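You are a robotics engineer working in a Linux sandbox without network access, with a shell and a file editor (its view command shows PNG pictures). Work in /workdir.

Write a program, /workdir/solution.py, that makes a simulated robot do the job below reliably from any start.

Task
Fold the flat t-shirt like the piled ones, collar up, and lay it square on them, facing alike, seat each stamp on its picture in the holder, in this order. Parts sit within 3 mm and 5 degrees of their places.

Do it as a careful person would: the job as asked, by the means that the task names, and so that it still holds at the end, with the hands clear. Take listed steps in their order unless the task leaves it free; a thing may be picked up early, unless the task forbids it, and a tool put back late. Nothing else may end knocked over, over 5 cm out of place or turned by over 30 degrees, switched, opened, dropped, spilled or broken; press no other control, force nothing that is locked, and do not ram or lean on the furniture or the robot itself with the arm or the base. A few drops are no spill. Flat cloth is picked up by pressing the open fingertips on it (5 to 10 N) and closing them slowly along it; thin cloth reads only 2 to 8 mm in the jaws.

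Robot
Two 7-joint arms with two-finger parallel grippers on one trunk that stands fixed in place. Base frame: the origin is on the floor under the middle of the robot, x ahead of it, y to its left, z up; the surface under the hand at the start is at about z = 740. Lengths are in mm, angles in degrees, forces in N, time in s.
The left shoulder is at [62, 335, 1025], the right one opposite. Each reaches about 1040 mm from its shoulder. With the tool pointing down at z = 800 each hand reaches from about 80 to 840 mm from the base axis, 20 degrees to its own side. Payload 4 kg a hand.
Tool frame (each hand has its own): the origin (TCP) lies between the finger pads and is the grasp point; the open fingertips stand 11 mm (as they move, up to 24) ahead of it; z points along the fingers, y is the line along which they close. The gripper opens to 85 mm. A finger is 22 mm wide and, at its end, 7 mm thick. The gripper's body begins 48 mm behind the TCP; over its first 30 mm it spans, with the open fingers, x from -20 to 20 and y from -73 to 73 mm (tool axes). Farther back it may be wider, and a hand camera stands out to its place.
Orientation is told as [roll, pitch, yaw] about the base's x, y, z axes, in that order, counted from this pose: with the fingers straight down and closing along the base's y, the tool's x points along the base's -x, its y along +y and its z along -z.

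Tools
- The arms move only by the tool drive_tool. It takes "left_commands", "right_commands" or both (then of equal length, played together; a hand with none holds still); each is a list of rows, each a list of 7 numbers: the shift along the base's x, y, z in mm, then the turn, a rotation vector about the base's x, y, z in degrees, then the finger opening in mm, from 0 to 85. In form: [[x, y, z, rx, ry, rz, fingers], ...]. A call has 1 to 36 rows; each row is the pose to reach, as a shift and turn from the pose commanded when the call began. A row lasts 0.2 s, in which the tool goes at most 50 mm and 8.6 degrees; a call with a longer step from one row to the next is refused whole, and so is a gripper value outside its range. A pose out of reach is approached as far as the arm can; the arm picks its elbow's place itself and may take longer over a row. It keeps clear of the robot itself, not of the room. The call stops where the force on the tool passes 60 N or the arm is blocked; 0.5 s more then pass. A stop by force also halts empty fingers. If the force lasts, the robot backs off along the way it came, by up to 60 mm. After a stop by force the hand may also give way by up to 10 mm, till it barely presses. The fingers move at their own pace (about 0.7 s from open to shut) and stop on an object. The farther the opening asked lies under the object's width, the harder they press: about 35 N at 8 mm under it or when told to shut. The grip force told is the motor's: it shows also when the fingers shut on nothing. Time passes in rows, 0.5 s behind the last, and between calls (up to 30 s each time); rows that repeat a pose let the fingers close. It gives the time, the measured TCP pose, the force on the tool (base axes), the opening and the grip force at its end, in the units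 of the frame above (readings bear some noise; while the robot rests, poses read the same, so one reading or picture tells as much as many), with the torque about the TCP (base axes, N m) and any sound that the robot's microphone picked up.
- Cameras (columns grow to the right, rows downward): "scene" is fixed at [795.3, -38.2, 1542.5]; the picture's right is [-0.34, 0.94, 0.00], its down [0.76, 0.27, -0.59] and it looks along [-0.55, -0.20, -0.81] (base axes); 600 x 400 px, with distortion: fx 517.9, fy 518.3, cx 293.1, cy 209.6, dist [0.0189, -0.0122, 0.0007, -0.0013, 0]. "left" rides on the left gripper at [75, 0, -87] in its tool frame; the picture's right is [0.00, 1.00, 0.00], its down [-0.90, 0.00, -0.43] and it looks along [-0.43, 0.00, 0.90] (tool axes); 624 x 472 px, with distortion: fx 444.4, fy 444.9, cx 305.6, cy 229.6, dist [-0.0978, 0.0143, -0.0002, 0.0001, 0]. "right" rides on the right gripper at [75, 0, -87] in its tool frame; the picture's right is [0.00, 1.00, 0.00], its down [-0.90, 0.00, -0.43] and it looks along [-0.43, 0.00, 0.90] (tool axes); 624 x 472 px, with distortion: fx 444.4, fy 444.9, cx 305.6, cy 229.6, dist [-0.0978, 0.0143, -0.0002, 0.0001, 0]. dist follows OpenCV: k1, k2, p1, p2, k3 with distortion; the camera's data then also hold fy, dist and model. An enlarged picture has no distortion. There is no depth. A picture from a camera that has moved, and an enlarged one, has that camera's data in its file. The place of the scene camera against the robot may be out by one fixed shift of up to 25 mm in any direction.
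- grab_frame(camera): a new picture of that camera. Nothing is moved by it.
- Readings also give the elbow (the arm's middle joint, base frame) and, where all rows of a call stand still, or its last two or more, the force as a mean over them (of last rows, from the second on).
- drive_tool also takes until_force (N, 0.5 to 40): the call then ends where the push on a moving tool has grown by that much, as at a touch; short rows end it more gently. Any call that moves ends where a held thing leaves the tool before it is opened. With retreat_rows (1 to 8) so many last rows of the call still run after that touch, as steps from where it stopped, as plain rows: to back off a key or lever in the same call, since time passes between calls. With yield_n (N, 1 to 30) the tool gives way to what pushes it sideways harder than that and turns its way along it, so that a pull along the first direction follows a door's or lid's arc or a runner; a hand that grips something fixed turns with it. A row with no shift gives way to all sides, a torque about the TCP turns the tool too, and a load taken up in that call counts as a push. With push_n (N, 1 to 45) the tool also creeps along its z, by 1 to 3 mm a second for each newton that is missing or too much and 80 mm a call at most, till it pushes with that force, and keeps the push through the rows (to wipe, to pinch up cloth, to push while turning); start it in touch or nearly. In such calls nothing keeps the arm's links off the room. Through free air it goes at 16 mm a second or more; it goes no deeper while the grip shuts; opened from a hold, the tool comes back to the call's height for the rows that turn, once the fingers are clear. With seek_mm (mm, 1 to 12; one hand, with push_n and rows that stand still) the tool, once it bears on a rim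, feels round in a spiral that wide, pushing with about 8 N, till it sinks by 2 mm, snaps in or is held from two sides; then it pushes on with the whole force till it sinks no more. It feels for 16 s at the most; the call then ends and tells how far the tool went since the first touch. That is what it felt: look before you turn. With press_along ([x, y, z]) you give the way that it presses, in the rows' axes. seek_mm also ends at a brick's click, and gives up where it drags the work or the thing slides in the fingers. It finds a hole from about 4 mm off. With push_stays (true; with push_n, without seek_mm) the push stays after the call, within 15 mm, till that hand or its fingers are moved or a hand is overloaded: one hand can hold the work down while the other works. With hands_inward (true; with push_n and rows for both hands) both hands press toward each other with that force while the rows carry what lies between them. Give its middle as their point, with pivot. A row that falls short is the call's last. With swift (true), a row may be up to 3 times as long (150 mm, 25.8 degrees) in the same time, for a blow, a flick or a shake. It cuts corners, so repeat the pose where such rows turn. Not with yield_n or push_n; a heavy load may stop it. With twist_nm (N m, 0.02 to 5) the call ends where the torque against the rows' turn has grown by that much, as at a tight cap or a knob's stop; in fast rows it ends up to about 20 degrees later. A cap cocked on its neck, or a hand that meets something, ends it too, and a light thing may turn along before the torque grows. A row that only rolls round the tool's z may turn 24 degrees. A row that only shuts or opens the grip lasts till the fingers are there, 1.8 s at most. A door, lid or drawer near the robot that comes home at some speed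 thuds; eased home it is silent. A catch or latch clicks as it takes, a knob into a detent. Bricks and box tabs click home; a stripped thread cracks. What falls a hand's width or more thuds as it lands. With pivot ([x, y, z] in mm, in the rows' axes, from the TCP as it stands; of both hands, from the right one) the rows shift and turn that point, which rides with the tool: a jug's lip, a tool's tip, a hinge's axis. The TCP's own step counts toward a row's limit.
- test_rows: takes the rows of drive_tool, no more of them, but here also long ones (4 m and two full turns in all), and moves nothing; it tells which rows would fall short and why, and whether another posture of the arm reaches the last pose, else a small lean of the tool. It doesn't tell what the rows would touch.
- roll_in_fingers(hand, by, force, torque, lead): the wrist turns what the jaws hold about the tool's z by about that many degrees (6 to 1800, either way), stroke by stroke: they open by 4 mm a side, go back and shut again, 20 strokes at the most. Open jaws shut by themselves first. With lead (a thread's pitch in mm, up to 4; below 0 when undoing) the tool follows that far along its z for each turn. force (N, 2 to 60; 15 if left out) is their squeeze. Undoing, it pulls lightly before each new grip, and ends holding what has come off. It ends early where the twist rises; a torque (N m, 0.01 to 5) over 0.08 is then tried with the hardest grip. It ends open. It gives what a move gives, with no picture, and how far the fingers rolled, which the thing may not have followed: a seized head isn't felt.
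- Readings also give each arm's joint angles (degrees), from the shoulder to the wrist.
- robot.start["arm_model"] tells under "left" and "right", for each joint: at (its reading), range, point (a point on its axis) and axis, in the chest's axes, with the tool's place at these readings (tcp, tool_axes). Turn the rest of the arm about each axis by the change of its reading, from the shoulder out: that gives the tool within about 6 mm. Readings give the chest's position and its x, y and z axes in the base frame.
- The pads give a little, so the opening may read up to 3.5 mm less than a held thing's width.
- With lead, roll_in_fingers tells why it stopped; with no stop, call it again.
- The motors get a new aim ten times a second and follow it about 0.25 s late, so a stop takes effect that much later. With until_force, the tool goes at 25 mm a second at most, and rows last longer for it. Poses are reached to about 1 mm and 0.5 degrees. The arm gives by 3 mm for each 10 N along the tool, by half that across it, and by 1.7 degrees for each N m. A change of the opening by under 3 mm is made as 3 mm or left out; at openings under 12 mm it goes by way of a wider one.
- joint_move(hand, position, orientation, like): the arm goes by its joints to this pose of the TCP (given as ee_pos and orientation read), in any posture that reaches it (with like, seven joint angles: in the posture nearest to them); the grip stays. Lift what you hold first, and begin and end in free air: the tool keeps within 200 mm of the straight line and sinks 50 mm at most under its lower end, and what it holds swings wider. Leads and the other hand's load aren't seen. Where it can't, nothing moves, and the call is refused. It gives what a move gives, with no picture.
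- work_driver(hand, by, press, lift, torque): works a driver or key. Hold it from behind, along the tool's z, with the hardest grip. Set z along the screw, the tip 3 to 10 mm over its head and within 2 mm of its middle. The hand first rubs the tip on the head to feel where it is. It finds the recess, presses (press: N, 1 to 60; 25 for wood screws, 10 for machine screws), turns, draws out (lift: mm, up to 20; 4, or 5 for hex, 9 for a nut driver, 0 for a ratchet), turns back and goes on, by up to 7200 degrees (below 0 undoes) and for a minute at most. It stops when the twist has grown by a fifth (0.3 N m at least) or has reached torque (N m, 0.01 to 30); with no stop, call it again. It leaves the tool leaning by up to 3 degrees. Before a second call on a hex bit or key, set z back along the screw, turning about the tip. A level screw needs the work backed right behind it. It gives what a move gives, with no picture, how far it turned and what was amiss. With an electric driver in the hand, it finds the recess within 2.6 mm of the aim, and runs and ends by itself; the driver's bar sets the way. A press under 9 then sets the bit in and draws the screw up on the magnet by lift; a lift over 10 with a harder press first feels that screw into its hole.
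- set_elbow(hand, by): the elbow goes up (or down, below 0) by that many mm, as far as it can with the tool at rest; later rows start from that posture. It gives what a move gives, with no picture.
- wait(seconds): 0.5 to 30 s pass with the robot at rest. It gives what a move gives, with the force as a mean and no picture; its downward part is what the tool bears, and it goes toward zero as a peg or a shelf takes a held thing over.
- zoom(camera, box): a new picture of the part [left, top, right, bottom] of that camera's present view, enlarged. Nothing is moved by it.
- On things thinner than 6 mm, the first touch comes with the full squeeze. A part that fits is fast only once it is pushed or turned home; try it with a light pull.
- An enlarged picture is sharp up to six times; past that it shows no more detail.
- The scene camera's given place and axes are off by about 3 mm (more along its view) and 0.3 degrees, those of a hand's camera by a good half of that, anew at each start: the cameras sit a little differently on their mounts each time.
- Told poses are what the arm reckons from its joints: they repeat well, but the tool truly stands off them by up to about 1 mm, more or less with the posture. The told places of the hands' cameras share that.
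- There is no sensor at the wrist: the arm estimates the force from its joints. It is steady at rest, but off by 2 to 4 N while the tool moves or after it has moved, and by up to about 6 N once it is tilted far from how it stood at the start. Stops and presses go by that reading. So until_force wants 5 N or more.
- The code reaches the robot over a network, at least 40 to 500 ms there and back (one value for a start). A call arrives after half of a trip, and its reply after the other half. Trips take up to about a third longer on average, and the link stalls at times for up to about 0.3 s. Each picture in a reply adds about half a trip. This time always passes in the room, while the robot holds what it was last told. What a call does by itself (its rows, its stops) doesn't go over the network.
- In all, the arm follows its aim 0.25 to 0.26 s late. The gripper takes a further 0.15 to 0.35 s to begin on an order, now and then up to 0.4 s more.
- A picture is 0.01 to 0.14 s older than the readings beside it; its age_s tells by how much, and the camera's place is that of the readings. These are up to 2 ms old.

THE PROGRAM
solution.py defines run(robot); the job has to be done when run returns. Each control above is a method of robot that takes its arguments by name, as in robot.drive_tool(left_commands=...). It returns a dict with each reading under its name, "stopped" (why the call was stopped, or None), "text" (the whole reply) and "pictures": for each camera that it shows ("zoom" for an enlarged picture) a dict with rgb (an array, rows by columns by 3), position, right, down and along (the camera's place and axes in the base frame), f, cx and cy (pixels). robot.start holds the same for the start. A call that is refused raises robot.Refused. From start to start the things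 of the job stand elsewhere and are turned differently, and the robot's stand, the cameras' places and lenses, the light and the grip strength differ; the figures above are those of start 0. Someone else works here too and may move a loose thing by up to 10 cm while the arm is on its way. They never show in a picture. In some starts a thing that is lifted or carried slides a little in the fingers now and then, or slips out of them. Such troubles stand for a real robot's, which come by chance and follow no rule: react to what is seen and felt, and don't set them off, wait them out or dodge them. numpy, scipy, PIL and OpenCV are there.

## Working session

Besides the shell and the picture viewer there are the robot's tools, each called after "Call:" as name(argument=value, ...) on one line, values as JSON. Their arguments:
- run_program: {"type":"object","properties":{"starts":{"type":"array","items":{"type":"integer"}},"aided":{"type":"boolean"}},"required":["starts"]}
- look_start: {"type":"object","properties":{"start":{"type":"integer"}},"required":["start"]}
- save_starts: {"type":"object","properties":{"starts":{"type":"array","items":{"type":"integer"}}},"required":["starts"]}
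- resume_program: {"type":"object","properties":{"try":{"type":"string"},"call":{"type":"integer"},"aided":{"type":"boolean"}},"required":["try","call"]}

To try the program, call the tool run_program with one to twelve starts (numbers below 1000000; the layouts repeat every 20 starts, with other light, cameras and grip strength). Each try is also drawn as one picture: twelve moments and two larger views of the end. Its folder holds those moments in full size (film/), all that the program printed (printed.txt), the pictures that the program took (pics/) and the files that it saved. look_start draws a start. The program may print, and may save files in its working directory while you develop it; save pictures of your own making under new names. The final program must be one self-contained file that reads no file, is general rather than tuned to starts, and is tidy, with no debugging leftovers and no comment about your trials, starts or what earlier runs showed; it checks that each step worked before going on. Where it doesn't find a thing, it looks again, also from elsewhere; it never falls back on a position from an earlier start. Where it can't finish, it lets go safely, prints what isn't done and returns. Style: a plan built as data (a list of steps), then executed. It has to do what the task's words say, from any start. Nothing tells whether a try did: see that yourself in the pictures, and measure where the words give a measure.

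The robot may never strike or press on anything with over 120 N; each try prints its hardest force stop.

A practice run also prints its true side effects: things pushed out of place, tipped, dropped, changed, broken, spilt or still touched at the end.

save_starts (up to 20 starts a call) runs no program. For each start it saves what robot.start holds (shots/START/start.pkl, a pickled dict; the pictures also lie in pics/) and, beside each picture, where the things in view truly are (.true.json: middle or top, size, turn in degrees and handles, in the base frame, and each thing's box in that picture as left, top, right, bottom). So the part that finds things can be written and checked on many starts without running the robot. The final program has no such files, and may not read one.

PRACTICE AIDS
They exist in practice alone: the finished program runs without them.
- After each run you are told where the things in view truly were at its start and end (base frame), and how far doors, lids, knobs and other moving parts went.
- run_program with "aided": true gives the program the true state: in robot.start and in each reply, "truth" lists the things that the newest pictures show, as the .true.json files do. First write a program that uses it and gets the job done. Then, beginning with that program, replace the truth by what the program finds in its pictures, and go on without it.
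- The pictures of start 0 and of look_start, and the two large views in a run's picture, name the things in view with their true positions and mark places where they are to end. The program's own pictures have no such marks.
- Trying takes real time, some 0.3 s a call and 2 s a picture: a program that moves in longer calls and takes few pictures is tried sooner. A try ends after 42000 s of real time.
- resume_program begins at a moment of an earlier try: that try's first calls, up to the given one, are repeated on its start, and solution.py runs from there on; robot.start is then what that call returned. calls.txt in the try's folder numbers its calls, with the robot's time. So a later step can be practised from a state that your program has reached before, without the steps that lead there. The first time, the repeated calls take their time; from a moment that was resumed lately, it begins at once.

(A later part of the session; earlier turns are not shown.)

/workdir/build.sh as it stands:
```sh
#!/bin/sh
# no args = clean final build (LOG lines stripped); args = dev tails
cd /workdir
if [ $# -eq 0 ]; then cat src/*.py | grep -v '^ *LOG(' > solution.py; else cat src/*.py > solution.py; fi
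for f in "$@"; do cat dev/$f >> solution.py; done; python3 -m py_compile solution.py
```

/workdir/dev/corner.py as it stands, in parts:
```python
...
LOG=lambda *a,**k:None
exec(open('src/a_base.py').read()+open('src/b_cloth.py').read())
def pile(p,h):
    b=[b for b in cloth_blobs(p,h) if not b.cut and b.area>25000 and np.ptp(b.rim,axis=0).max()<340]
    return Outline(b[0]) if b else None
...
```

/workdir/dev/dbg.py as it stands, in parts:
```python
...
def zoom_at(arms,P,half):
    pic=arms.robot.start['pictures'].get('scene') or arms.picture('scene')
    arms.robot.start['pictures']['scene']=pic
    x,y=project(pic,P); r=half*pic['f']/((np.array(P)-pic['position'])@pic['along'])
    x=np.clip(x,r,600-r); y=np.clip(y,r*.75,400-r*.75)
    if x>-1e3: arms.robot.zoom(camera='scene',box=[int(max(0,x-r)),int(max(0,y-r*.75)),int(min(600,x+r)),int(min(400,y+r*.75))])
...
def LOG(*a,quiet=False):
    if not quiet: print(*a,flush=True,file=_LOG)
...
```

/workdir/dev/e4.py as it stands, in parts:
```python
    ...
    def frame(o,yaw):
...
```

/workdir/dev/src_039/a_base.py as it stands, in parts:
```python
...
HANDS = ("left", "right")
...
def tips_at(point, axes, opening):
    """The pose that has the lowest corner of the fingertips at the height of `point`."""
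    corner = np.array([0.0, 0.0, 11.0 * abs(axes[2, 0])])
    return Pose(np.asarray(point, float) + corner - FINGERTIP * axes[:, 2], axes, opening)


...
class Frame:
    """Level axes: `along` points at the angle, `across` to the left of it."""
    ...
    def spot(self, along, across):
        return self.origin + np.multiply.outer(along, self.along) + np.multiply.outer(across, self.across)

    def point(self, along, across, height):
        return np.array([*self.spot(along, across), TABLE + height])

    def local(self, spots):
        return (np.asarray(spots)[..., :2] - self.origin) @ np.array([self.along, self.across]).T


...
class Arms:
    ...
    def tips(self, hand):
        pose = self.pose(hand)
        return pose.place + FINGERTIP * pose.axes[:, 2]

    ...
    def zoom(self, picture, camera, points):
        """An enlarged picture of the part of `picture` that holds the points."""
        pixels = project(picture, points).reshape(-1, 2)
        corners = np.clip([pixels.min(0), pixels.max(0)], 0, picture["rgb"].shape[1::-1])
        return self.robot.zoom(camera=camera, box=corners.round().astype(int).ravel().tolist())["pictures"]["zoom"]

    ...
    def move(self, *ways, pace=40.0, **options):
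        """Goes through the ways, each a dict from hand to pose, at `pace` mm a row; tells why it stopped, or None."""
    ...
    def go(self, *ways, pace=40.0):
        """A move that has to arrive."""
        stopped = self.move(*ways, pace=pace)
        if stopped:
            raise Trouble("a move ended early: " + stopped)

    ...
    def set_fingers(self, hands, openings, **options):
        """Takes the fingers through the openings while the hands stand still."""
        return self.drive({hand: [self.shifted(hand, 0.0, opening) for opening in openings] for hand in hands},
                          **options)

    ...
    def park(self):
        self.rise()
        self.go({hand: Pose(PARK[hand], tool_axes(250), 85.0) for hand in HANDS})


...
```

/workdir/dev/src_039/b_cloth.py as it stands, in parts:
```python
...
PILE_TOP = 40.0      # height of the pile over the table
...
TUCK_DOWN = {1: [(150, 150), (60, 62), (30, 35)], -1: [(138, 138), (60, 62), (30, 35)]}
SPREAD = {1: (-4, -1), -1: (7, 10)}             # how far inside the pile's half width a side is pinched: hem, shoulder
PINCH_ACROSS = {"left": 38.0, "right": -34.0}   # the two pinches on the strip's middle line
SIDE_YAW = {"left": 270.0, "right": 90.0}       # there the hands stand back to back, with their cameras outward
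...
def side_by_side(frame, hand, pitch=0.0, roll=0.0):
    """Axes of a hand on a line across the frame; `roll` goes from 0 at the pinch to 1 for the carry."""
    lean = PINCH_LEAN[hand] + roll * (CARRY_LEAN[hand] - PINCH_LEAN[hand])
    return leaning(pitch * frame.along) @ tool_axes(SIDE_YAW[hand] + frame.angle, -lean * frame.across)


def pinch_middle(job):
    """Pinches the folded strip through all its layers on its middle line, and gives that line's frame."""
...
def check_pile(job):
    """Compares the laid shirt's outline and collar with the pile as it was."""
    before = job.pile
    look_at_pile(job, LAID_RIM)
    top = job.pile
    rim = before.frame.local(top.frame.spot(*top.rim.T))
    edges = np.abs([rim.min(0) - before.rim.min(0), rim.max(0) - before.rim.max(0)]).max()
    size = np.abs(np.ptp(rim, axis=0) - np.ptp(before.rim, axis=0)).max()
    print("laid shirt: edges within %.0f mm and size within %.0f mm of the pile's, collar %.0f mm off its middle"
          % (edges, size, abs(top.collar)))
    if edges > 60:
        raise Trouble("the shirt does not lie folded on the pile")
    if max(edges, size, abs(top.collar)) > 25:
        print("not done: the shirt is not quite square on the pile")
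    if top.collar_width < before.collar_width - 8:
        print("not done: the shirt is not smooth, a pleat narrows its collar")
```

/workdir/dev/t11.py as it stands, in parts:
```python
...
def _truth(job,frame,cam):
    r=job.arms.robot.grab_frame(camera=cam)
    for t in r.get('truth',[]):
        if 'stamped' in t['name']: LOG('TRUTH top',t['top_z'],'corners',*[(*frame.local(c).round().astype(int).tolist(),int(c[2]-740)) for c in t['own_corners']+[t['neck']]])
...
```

View /workdir/dev/c.jpg

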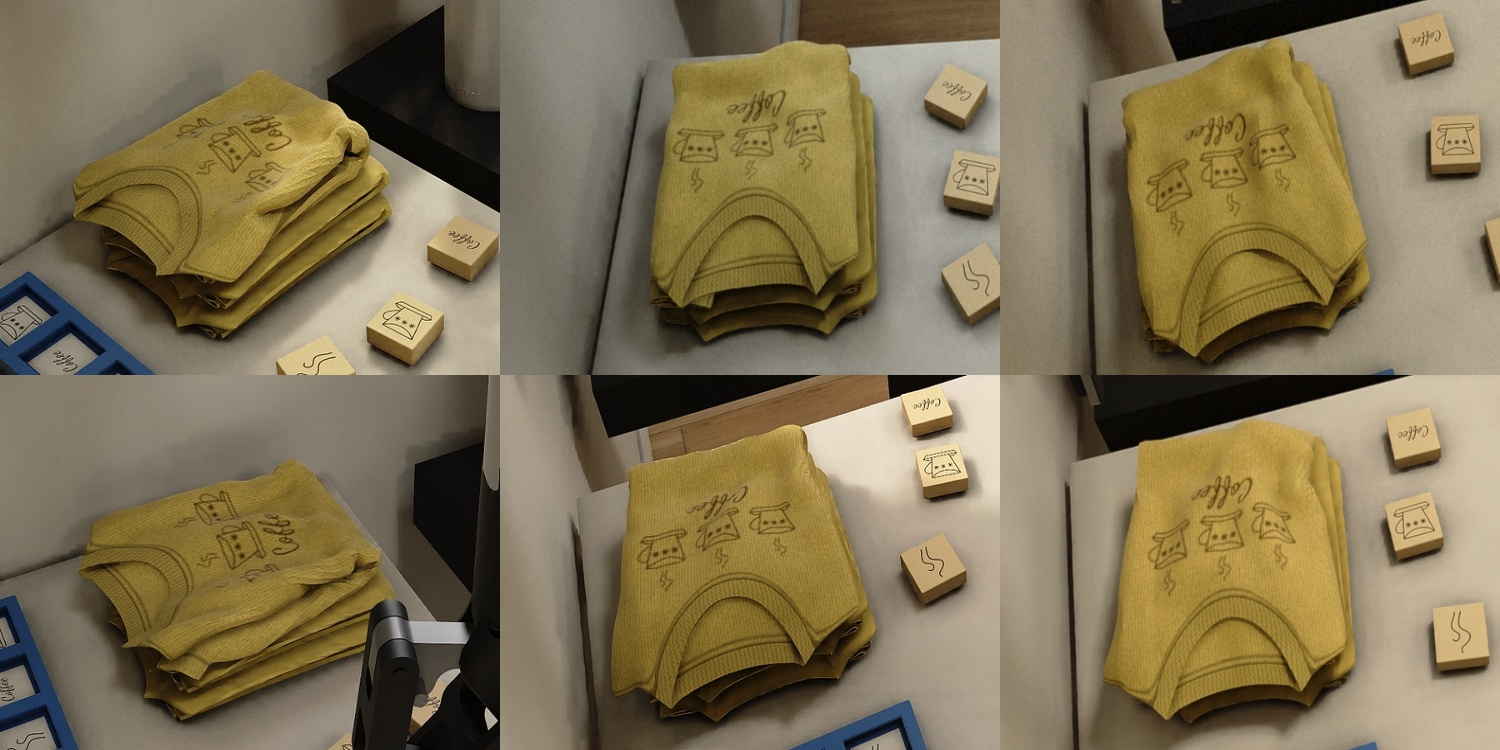

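```bash
cd /workdir && cat > dev/pat.py <<'EOF'

def fold_onto_pile(job):
    arms = job.arms
    source = pinch_middle(job)
    target = Frame(job.pile.frame.spot(job.pile.length / 2 - 105, 3.0), job.pile.frame.angle)
    held = {hand: source.local(arms.tips(hand))[1] for hand in HANDS}

    def at(frame, along, height, pitch, roll=1.0, opening=0.0, wider=0.0):
        return {hand: tips_at(frame.point(along, held[hand]+np.sign(held[hand])*wider, height), side_by_side(frame, hand, pitch, roll), opening)
                for hand in HANDS}
    arms.go(at(source, 0, 130, 10, roll=0.8), at(source, 0, 270, 20), pace=25)
    arms.go(at(target, 260, 270, 28), pace=35)
    arms.go(at(target, 260, PILE_TOP + 202, 28), at(target, 197, PILE_TOP + 148, 18),
            at(target, 118, PILE_TOP + 82, 2), pace=20)
    arms.go(at(target, 36, PILE_TOP + 22, -16), pace=18)
    arms.set_fingers(HANDS, [26])
    arms.go(at(target, 29, PILE_TOP + 60, -16, opening=26), pace=15)
    def look(tag):
        arms.go(at(target, 29, PILE_TOP + 110, -16, opening=26))
        LOG(tag); _truth(job,job.pile.frame,'scene'); zoom_at(job.arms,np.array([*job.pile.middle,790.]),190)
    look('before')
    for wider,along in ((0,16),(24,16)):
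        arms.go(at(target, along, PILE_TOP + 52, -16, opening=26, wider=wider))
        arms.move(at(target, along, PILE_TOP + 10, -16, opening=26, wider=wider), pace=6, until_force=8)
        arms.go(at(target, along, PILE_TOP + 60, -16, opening=26, wider=wider), pace=15)
        look('pat %d'%wider)
    arms.go(at(target, 80, PILE_TOP + 190, -8, opening=26))
    arms.park()
PLAN=[(n,fold_onto_pile if s.__name__=='fold_onto_pile' else s,a) for n,s,a in PLAN]
EOF
cat > dev/v.py <<'EOF'
KINDS=dict(U={})
VARIANTS={}; DEFAULT='U'
EOF
./build.sh dbg.py v.py t11.py pat.py
```

```text
(no output)
```

Call:
run_program(starts=[12,255,256,262], aided=true)

```text
start 12: the program ran to its end; ended at 139 s after 75 calls; force stops 0; side effects: none; picture: runs/041_start12/film.png
truly, at the start (base frame, mm): stamped yellow t-shirt middle [512.0, 135.0, 742.0], its own corners (two of the hem, then the upper outer ends) [[293.0, 317.0, 742.0], [270.0, -15.0, 742.0], [609.0, -125.0, 743.0], [644.0, 378.0, 743.0]], the middle of its top edge [714.0, 121.0, 742.0], 100% lying open; wooden coffee stamp middle [267.0, -190.0, 749.0], turned -83.0 degrees; wooden cup stamp middle [365.0, -167.0, 749.0], turned -82.0 degrees; wooden steam stamp middle [444.0, -188.0, 749.0], turned -104.0 degrees; folded yellow t-shirt middle [363.0, -362.0, 771.0], turned -90.0 degrees; blue stamp holder middle [560.0, -350.0, 747.0], turned -90.0 degrees; folded yellow t-shirt middle [373.0, -359.0, 750.0], turned -93.0 degrees; brown ink cube middle [670.0, -400.0, 749.0], turned -90.0 degrees
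truly, at the end (base frame, mm): stamped yellow t-shirt middle [360.0, -358.0, 795.0], its own corners (two of the hem, then the upper outer ends) [[464.0, -279.0, 797.0], [462.0, -375.0, 789.0], [396.0, -310.0, 795.0], [398.0, -391.0, 791.0]], the middle of its top edge [467.0, -344.0, 783.0], 25% lying open; wooden coffee stamp middle [267.0, -190.0, 749.0], turned -83.0 degrees; wooden cup stamp middle [365.0, -167.0, 749.0], turned -82.0 degrees; wooden steam stamp middle [444.0, -188.0, 749.0], turned -104.0 degrees; folded yellow t-shirt middle [363.0, -362.0, 771.0], turned -90.0 degrees; folded yellow t-shirt middle [373.0, -359.0, 750.0], turned -93.0 degrees; blue stamp holder middle [560.0, -350.0, 747.0], turned -90.0 degrees; brown ink cube middle [670.0, -400.0, 749.0], turned -90.0 degrees
laid shirt: edges within 12 mm and size within 8 mm of the pile's, collar 5 mm off its middle

start 255: the program ran to its end; ended at 168 s after 77 calls; force stops 0; side effects: none; picture: runs/041_start255/film.png
truly, at the start (base frame, mm): stamped yellow t-shirt middle [465.0, 82.0, 742.0], its own corners (two of the hem, then the upper outer ends) [[219.0, 226.0, 742.0], [250.0, -105.0, 742.0], [601.0, -159.0, 743.0], [556.0, 343.0, 743.0]], the middle of its top edge [667.0, 100.0, 742.0], 100% lying open; wooden coffee stamp middle [256.0, -214.0, 749.0], turned -87.0 degrees; wooden cup stamp middle [361.0, -210.0, 749.0], turned -103.0 degrees; wooden steam stamp middle [461.0, -181.0, 749.0], turned -89.0 degrees; blue stamp holder middle [560.0, -400.0, 747.0], turned -90.0 degrees; folded yellow t-shirt middle [365.0, -405.0, 771.0], turned -89.0 degrees; folded yellow t-shirt middle [375.0, -400.0, 750.0], turned -91.0 degrees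; brown ink cube middle [670.0, -450.0, 749.0], turned -90.0 degrees
truly, at the end (base frame, mm): stamped yellow t-shirt middle [361.0, -403.0, 794.0], its own corners (two of the hem, then the upper outer ends) [[464.0, -328.0, 788.0], [475.0, -436.0, 789.0], [383.0, -352.0, 796.0], [410.0, -442.0, 790.0]], the middle of its top edge [468.0, -405.0, 784.0], 26% lying open; wooden coffee stamp middle [256.0, -214.0, 749.0], turned -87.0 degrees; wooden cup stamp middle [361.0, -210.0, 749.0], turned -103.0 degrees; wooden steam stamp middle [461.0, -181.0, 749.0], turned -89.0 degrees; folded yellow t-shirt middle [365.0, -405.0, 771.0], turned -89.0 degrees; folded yellow t-shirt middle [375.0, -400.0, 750.0], turned -91.0 degrees; blue stamp holder middle [560.0, -400.0, 747.0], turned -90.0 degrees
laid shirt: edges within 7 mm and size within 8 mm of the pile's, collar 3 mm off its middle

start 256: the program ran to its end; ended at 187 s after 75 calls; force stops 0; side effects: none; picture: runs/041_start256/film.png
truly, at the start (base frame, mm): stamped yellow t-shirt middle [518.0, 141.0, 742.0], its own corners (two of the hem, then the upper outer ends) [[290.0, 311.0, 742.0], [284.0, -21.0, 742.0], [628.0, -113.0, 743.0], [637.0, 391.0, 743.0]], the middle of its top edge [721.0, 137.0, 742.0], 100% lying open; wooden coffee stamp middle [311.0, -168.0, 749.0], turned -76.0 degrees; wooden cup stamp middle [397.0, -143.0, 749.0], turned -69.0 degrees; wooden steam stamp middle [515.0, -126.0, 749.0], turned -93.0 degrees; folded yellow t-shirt middle [396.0, -346.0, 771.0], turned -88.0 degrees; folded yellow t-shirt middle [406.0, -342.0, 750.0], turned -91.0 degrees; blue stamp holder middle [610.0, -350.0, 747.0], turned -90.0 degrees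; brown ink cube middle [720.0, -400.0, 749.0], turned -90.0 degrees
truly, at the end (base frame, mm): stamped yellow t-shirt middle [396.0, -337.0, 794.0], its own corners (two of the hem, then the upper outer ends) [[500.0, -274.0, 786.0], [497.0, -343.0, 794.0], [422.0, -290.0, 793.0], [435.0, -368.0, 790.0]], the middle of its top edge [506.0, -333.0, 789.0], 25% lying open; wooden coffee stamp middle [311.0, -168.0, 749.0], turned -76.0 degrees; wooden cup stamp middle [397.0, -143.0, 749.0], turned -69.0 degrees; wooden steam stamp middle [515.0, -126.0, 749.0], turned -93.0 degrees; folded yellow t-shirt middle [396.0, -346.0, 771.0], turned -88.0 degrees; folded yellow t-shirt middle [406.0, -342.0, 750.0], turned -91.0 degrees; blue stamp holder middle [610.0, -350.0, 747.0], turned -90.0 degrees; brown ink cube middle [720.0, -400.0, 749.0], turned -90.0 degrees
laid shirt: edges within 15 mm and size within 8 mm of the pile's, collar 7 mm off its middle

start 262: the program ran to its end; ended at 143 s after 73 calls; force stops 0; side effects: none; picture: runs/041_start262/film.png
truly, at the start (base frame, mm): stamped yellow t-shirt middle [481.0, 70.0, 742.0], its own corners (two of the hem, then the upper outer ends) [[249.0, 237.0, 742.0], [250.0, -96.0, 742.0], [596.0, -182.0, 743.0], [596.0, 323.0, 743.0]], the middle of its top edge [684.0, 70.0, 742.0], 100% lying open; wooden coffee stamp middle [276.0, -163.0, 749.0], turned -91.0 degrees; wooden cup stamp middle [361.0, -182.0, 749.0], turned -90.0 degrees; wooden steam stamp middle [466.0, -166.0, 749.0], turned -100.0 degrees; blue stamp holder middle [560.0, -350.0, 747.0], turned -90.0 degrees; folded yellow t-shirt middle [359.0, -340.0, 771.0], turned -97.0 degrees; folded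 yellow t-shirt middle [369.0, -344.0, 750.0], turned -100.0 degrees; brown ink cube middle [670.0, -400.0, 749.0], turned -90.0 degrees
truly, at the end (base frame, mm): stamped yellow t-shirt middle [361.0, -332.0, 795.0], its own corners (two of the hem, then the upper outer ends) [[459.0, -291.0, 789.0], [468.0, -374.0, 793.0], [385.0, -294.0, 795.0], [408.0, -383.0, 792.0]], the middle of its top edge [474.0, -343.0, 787.0], 25% lying open; wooden coffee stamp middle [276.0, -163.0, 749.0], turned -91.0 degrees; wooden cup stamp middle [361.0, -182.0, 749.0], turned -90.0 degrees; wooden steam stamp middle [466.0, -166.0, 749.0], turned -100.0 degrees; folded yellow t-shirt middle [359.0, -340.0, 771.0], turned -97.0 degrees; folded yellow t-shirt middle [369.0, -344.0, 750.0], turned -100.0 degrees; blue stamp holder middle [560.0, -350.0, 747.0], turned -90.0 degrees; brown ink cube middle [670.0, -400.0, 749.0], turned -90.0 degrees
laid shirt: edges within 19 mm and size within 14 mm of the pile's, collar 1 mm off its middle
```

```bash
cd /workdir && for d in runs/041_*; do echo $d; grep -A30 "^before" $d/dbg.txt | grep "TRUTH\|^pat\|before\|stopped\|ended" | cut -c1-200; done; python3 dev/ev3.py 041;  python3 - <<'EOF'
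import glob,cv2,numpy as np
R=[]
for d in sorted(glob.glob('/workdir/runs/041_*')):
    fs=sorted(glob.glob(d+'/pics/*zoom.png'))[-4:]
    R.append(np.vstack([cv2.resize(cv2.imread(f),(400,300)) for f in (fs[0],fs[3])]))
cv2.imwrite('/workdir/dev/c.jpg',np.hstack(R))
EOF
```

```text
runs/041_start12
before
TRUTH top 823.0 corners (212, 83, 57) (210, -13, 49) (145, 52, 55) (146, -29, 51) (215, 18, 43)
  #fold_ont t124 w877 l 276 -325 800 F 0 0 4 op 25.9 E 266 69 1283 j7 -119 | r 278 -391 794 F 1 0 4 op 25.9 E 269 -232 1376 j7 -51 stopped in row 8 (right hand): the force on the tool changed by as mu
pat 0
TRUTH top 823.0 corners (212, 83, 57) (210, -13, 49) (144, 52, 55) (146, -29, 51) (215, 18, 43)
  #fold_ont t128 w892 l 277 -300 833 F -1 1 1 op 26.5 E 256 92 1311 j7 -119 | r 276 -416 829 F 1 -2 0 op 25.7 E 241 -235 1393 j7 -55 stopped in row 3 (right hand): the force on the tool changed by as 
pat 24
TRUTH top 823.0 corners (212, 83, 57) (210, -13, 49) (144, 52, 55) (146, -29, 51) (215, 18, 43)
TRUTH top 823.0 corners (212, 83, 57) (210, -13, 49) (144, 52, 55) (146, -29, 51) (215, 18, 43)
runs/041_start255
before
TRUTH top 825.0 corners (210, 75, 48) (220, -34, 49) (129, 52, 56) (154, -38, 50) (214, -3, 44)
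  #fold_ont t145 w883 l 278 -372 798 F -2 -2 1 op 25.6 E 262 43 1257 j7 -130 | r 281 -436 795 F -1 -1 4 op 26.5 E 287 -259 1372 j7 -44 stopped in row 8 (right hand): the force on the tool changed by a
pat 0
TRUTH top 825.0 corners (210, 75, 48) (220, -34, 49) (129, 52, 56) (154, -38, 50) (214, -3, 44)
  #fold_ont t153 w924 l 278 -347 798 F -2 -2 2 op 25.6 E 267 58 1270 j7 -125 | r 281 -460 794 F -2 -1 3 op 26.5 E 294 -277 1371 j7 -41 stopped in row 8 (right hand): the force on the tool changed by a
pat 24
TRUTH top 821.0 corners (210, 75, 48) (219, -34, 49) (129, 52, 56) (154, -38, 50) (213, -2, 44)
TRUTH top 821.0 corners (210, 75, 48) (219, -34, 49) (129, 52, 56) (154, -38, 50) (213, -2, 44)
runs/041_start256
before
TRUTH top 822.0 corners (212, 66, 46) (207, -3, 54) (132, 52, 53) (144, -26, 50) (216, 6, 49)
  #fold_ont t159 w1053 l 313 -309 801 F -0 0 1 op 26.0 E 275 77 1283 j7 -116 | r 315 -374 794 F 2 -3 4 op 26.5 E 279 -218 1366 j7 -54 stopped in row 8 (right hand): the force on the tool changed by as
pat 0
TRUTH top 820.0 corners (212, 66, 46) (207, -3, 54) (133, 52, 53) (144, -26, 50) (216, 6, 49)
  #fold_ont t169 w1099 l 312 -285 798 F 0 0 1 op 26.0 E 279 90 1292 j7 -113 | r 317 -399 794 F -0 -0 4 op 26.5 E 286 -234 1366 j7 -51 stopped in row 8 (right hand): the force on the tool changed by as
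pat 24
TRUTH top 819.0 corners (212, 66, 46) (207, -3, 54) (133, 52, 53) (144, -26, 50) (216, 6, 49)
TRUTH top 819.0 corners (212, 66, 46) (207, -3, 54) (133, 52, 53) (144, -26, 50) (216, 6, 49)
runs/041_start262
before
TRUTH top 828.0 corners (199, 60, 49) (220, -20, 53) (127, 48, 55) (161, -38, 52) (221, 10, 46)
  #fold_ont t125 w894 l 282 -292 799 F 0 1 2 op 26.0 E 284 85 1284 j7 -111 | r 274 -359 793 F -2 0 3 op 26.8 E 260 -218 1378 j7 -59 stopped in row 8 (left hand): the force on the tool changed by as mu
pat 0
TRUTH top 828.0 corners (199, 60, 49) (220, -20, 53) (128, 48, 55) (161, -38, 52) (221, 10, 46)
  #fold_ont t131 w930 l 284 -267 797 F 0 1 0 op 26.4 E 287 98 1293 j7 -108 | r 270 -382 794 F -0 1 4 op 26.4 E 267 -236 1379 j7 -56 stopped in row 8 (right hand): the force on the tool changed by as m
pat 24
TRUTH top 827.0 corners (200, 60, 49) (219, -21, 53) (127, 48, 55) (161, -38, 52) (221, 10, 47)
TRUTH top 827.0 corners (200, 60, 49) (219, -21, 53) (127, 48, 55) (161, -38, 52) (221, 10, 47)
12   U L1 88 | L  71 R  94 W 165 | flare  20  13 | max 188 min 161 len 236 | v 104  -84 u -1  8 | col   5 ang  2.8
255  U L1 88 | L  78 R  83 W 161 | flare  24  16 | max 191 min 165 len 234 | v  99  -91 u -2  7 | col  -3 ang  0.9
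256  U L1 86 | L  71 R  87 W 159 | flare  26  16 | max 192 min 161 len 233 | v 107  -84 u  4 12 | col  -7 ang  5.1
262  U L1 83 | L  79 R  75 W 155 | flare  15  27 | max 189 min 160 len 240 | v 104  -85 u  4 19 | col   1 ang  3.3
041 mean [ 86.   74.9  84.9 159.8  21.3  18.2 189.9 161.9 235.9 103.7 -86.1   1.3  11.6  -1.    3. ]
041 sd   [2.  4.1 6.8 3.7 4.3 5.4 1.7 1.6 2.8 2.8 3.1 2.9 4.7 4.5 1.5]
```

View /workdir/dev/c.jpg

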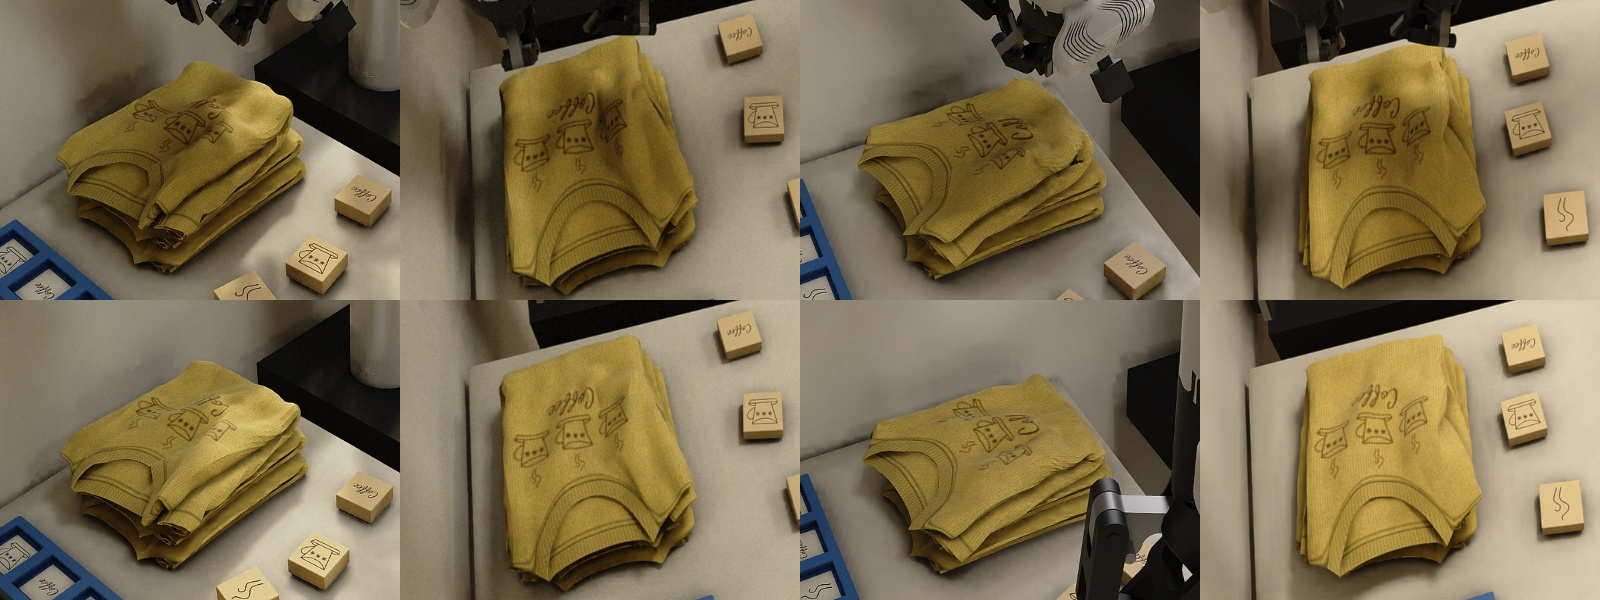

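```bash
cd /workdir && python3 - <<'EOF'
p='src/b_cloth.py'; s=open(p).read()
def rep(a,b):
    global s
    assert s.count(a)==1,a
    s=s.replace(a,b)
rep('SPREAD = {1: (-4, -1), -1: (7, 10)} ','SPREAD = {1: (-1, -3), -1: (5, 10)} ')
rep('{"left": 38.0, "right": -34.0}','{"left": 36.0, "right": -36.0}')
rep('job.pile.length / 2 - 105, 3.0)','job.pile.length / 2 - 106, 1.0)')
rep('not done: the shirt is not smooth, a pleat narrows its collar','not done: the collar shows too narrow, so the shirt may not lie smooth')
open(p,'w').write(s)
EOF
./build.sh && awk 'length>120{print FILENAME": "FNR}' solution.py; grep -n "LOG" solution.py; diff solution.py dev/clean_039.txt; cp solution.py dev/clean_042.txt
```

```text
430,431c430,431
< SPREAD = {1: (-1, -3), -1: (5, 10)}             # how far inside the pile's half width a side is pinched: hem, shoulder
< PINCH_ACROSS = {"left": 36.0, "right": -36.0}   # the two pinches on the strip's middle line
---
> SPREAD = {1: (-4, -1), -1: (7, 10)}             # how far inside the pile's half width a side is pinched: hem, shoulder
> PINCH_ACROSS = {"left": 38.0, "right": -34.0}   # the two pinches on the strip's middle line
540c540
<     target = Frame(job.pile.frame.spot(job.pile.length / 2 - 106, 1.0), job.pile.frame.angle)
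---
>     target = Frame(job.pile.frame.spot(job.pile.length / 2 - 105, 3.0), job.pile.frame.angle)
574c574
<         print("not done: the collar shows too narrow, so the shirt may not lie smooth")
---
>         print("not done: the shirt is not smooth, a pleat narrows its collar")
```

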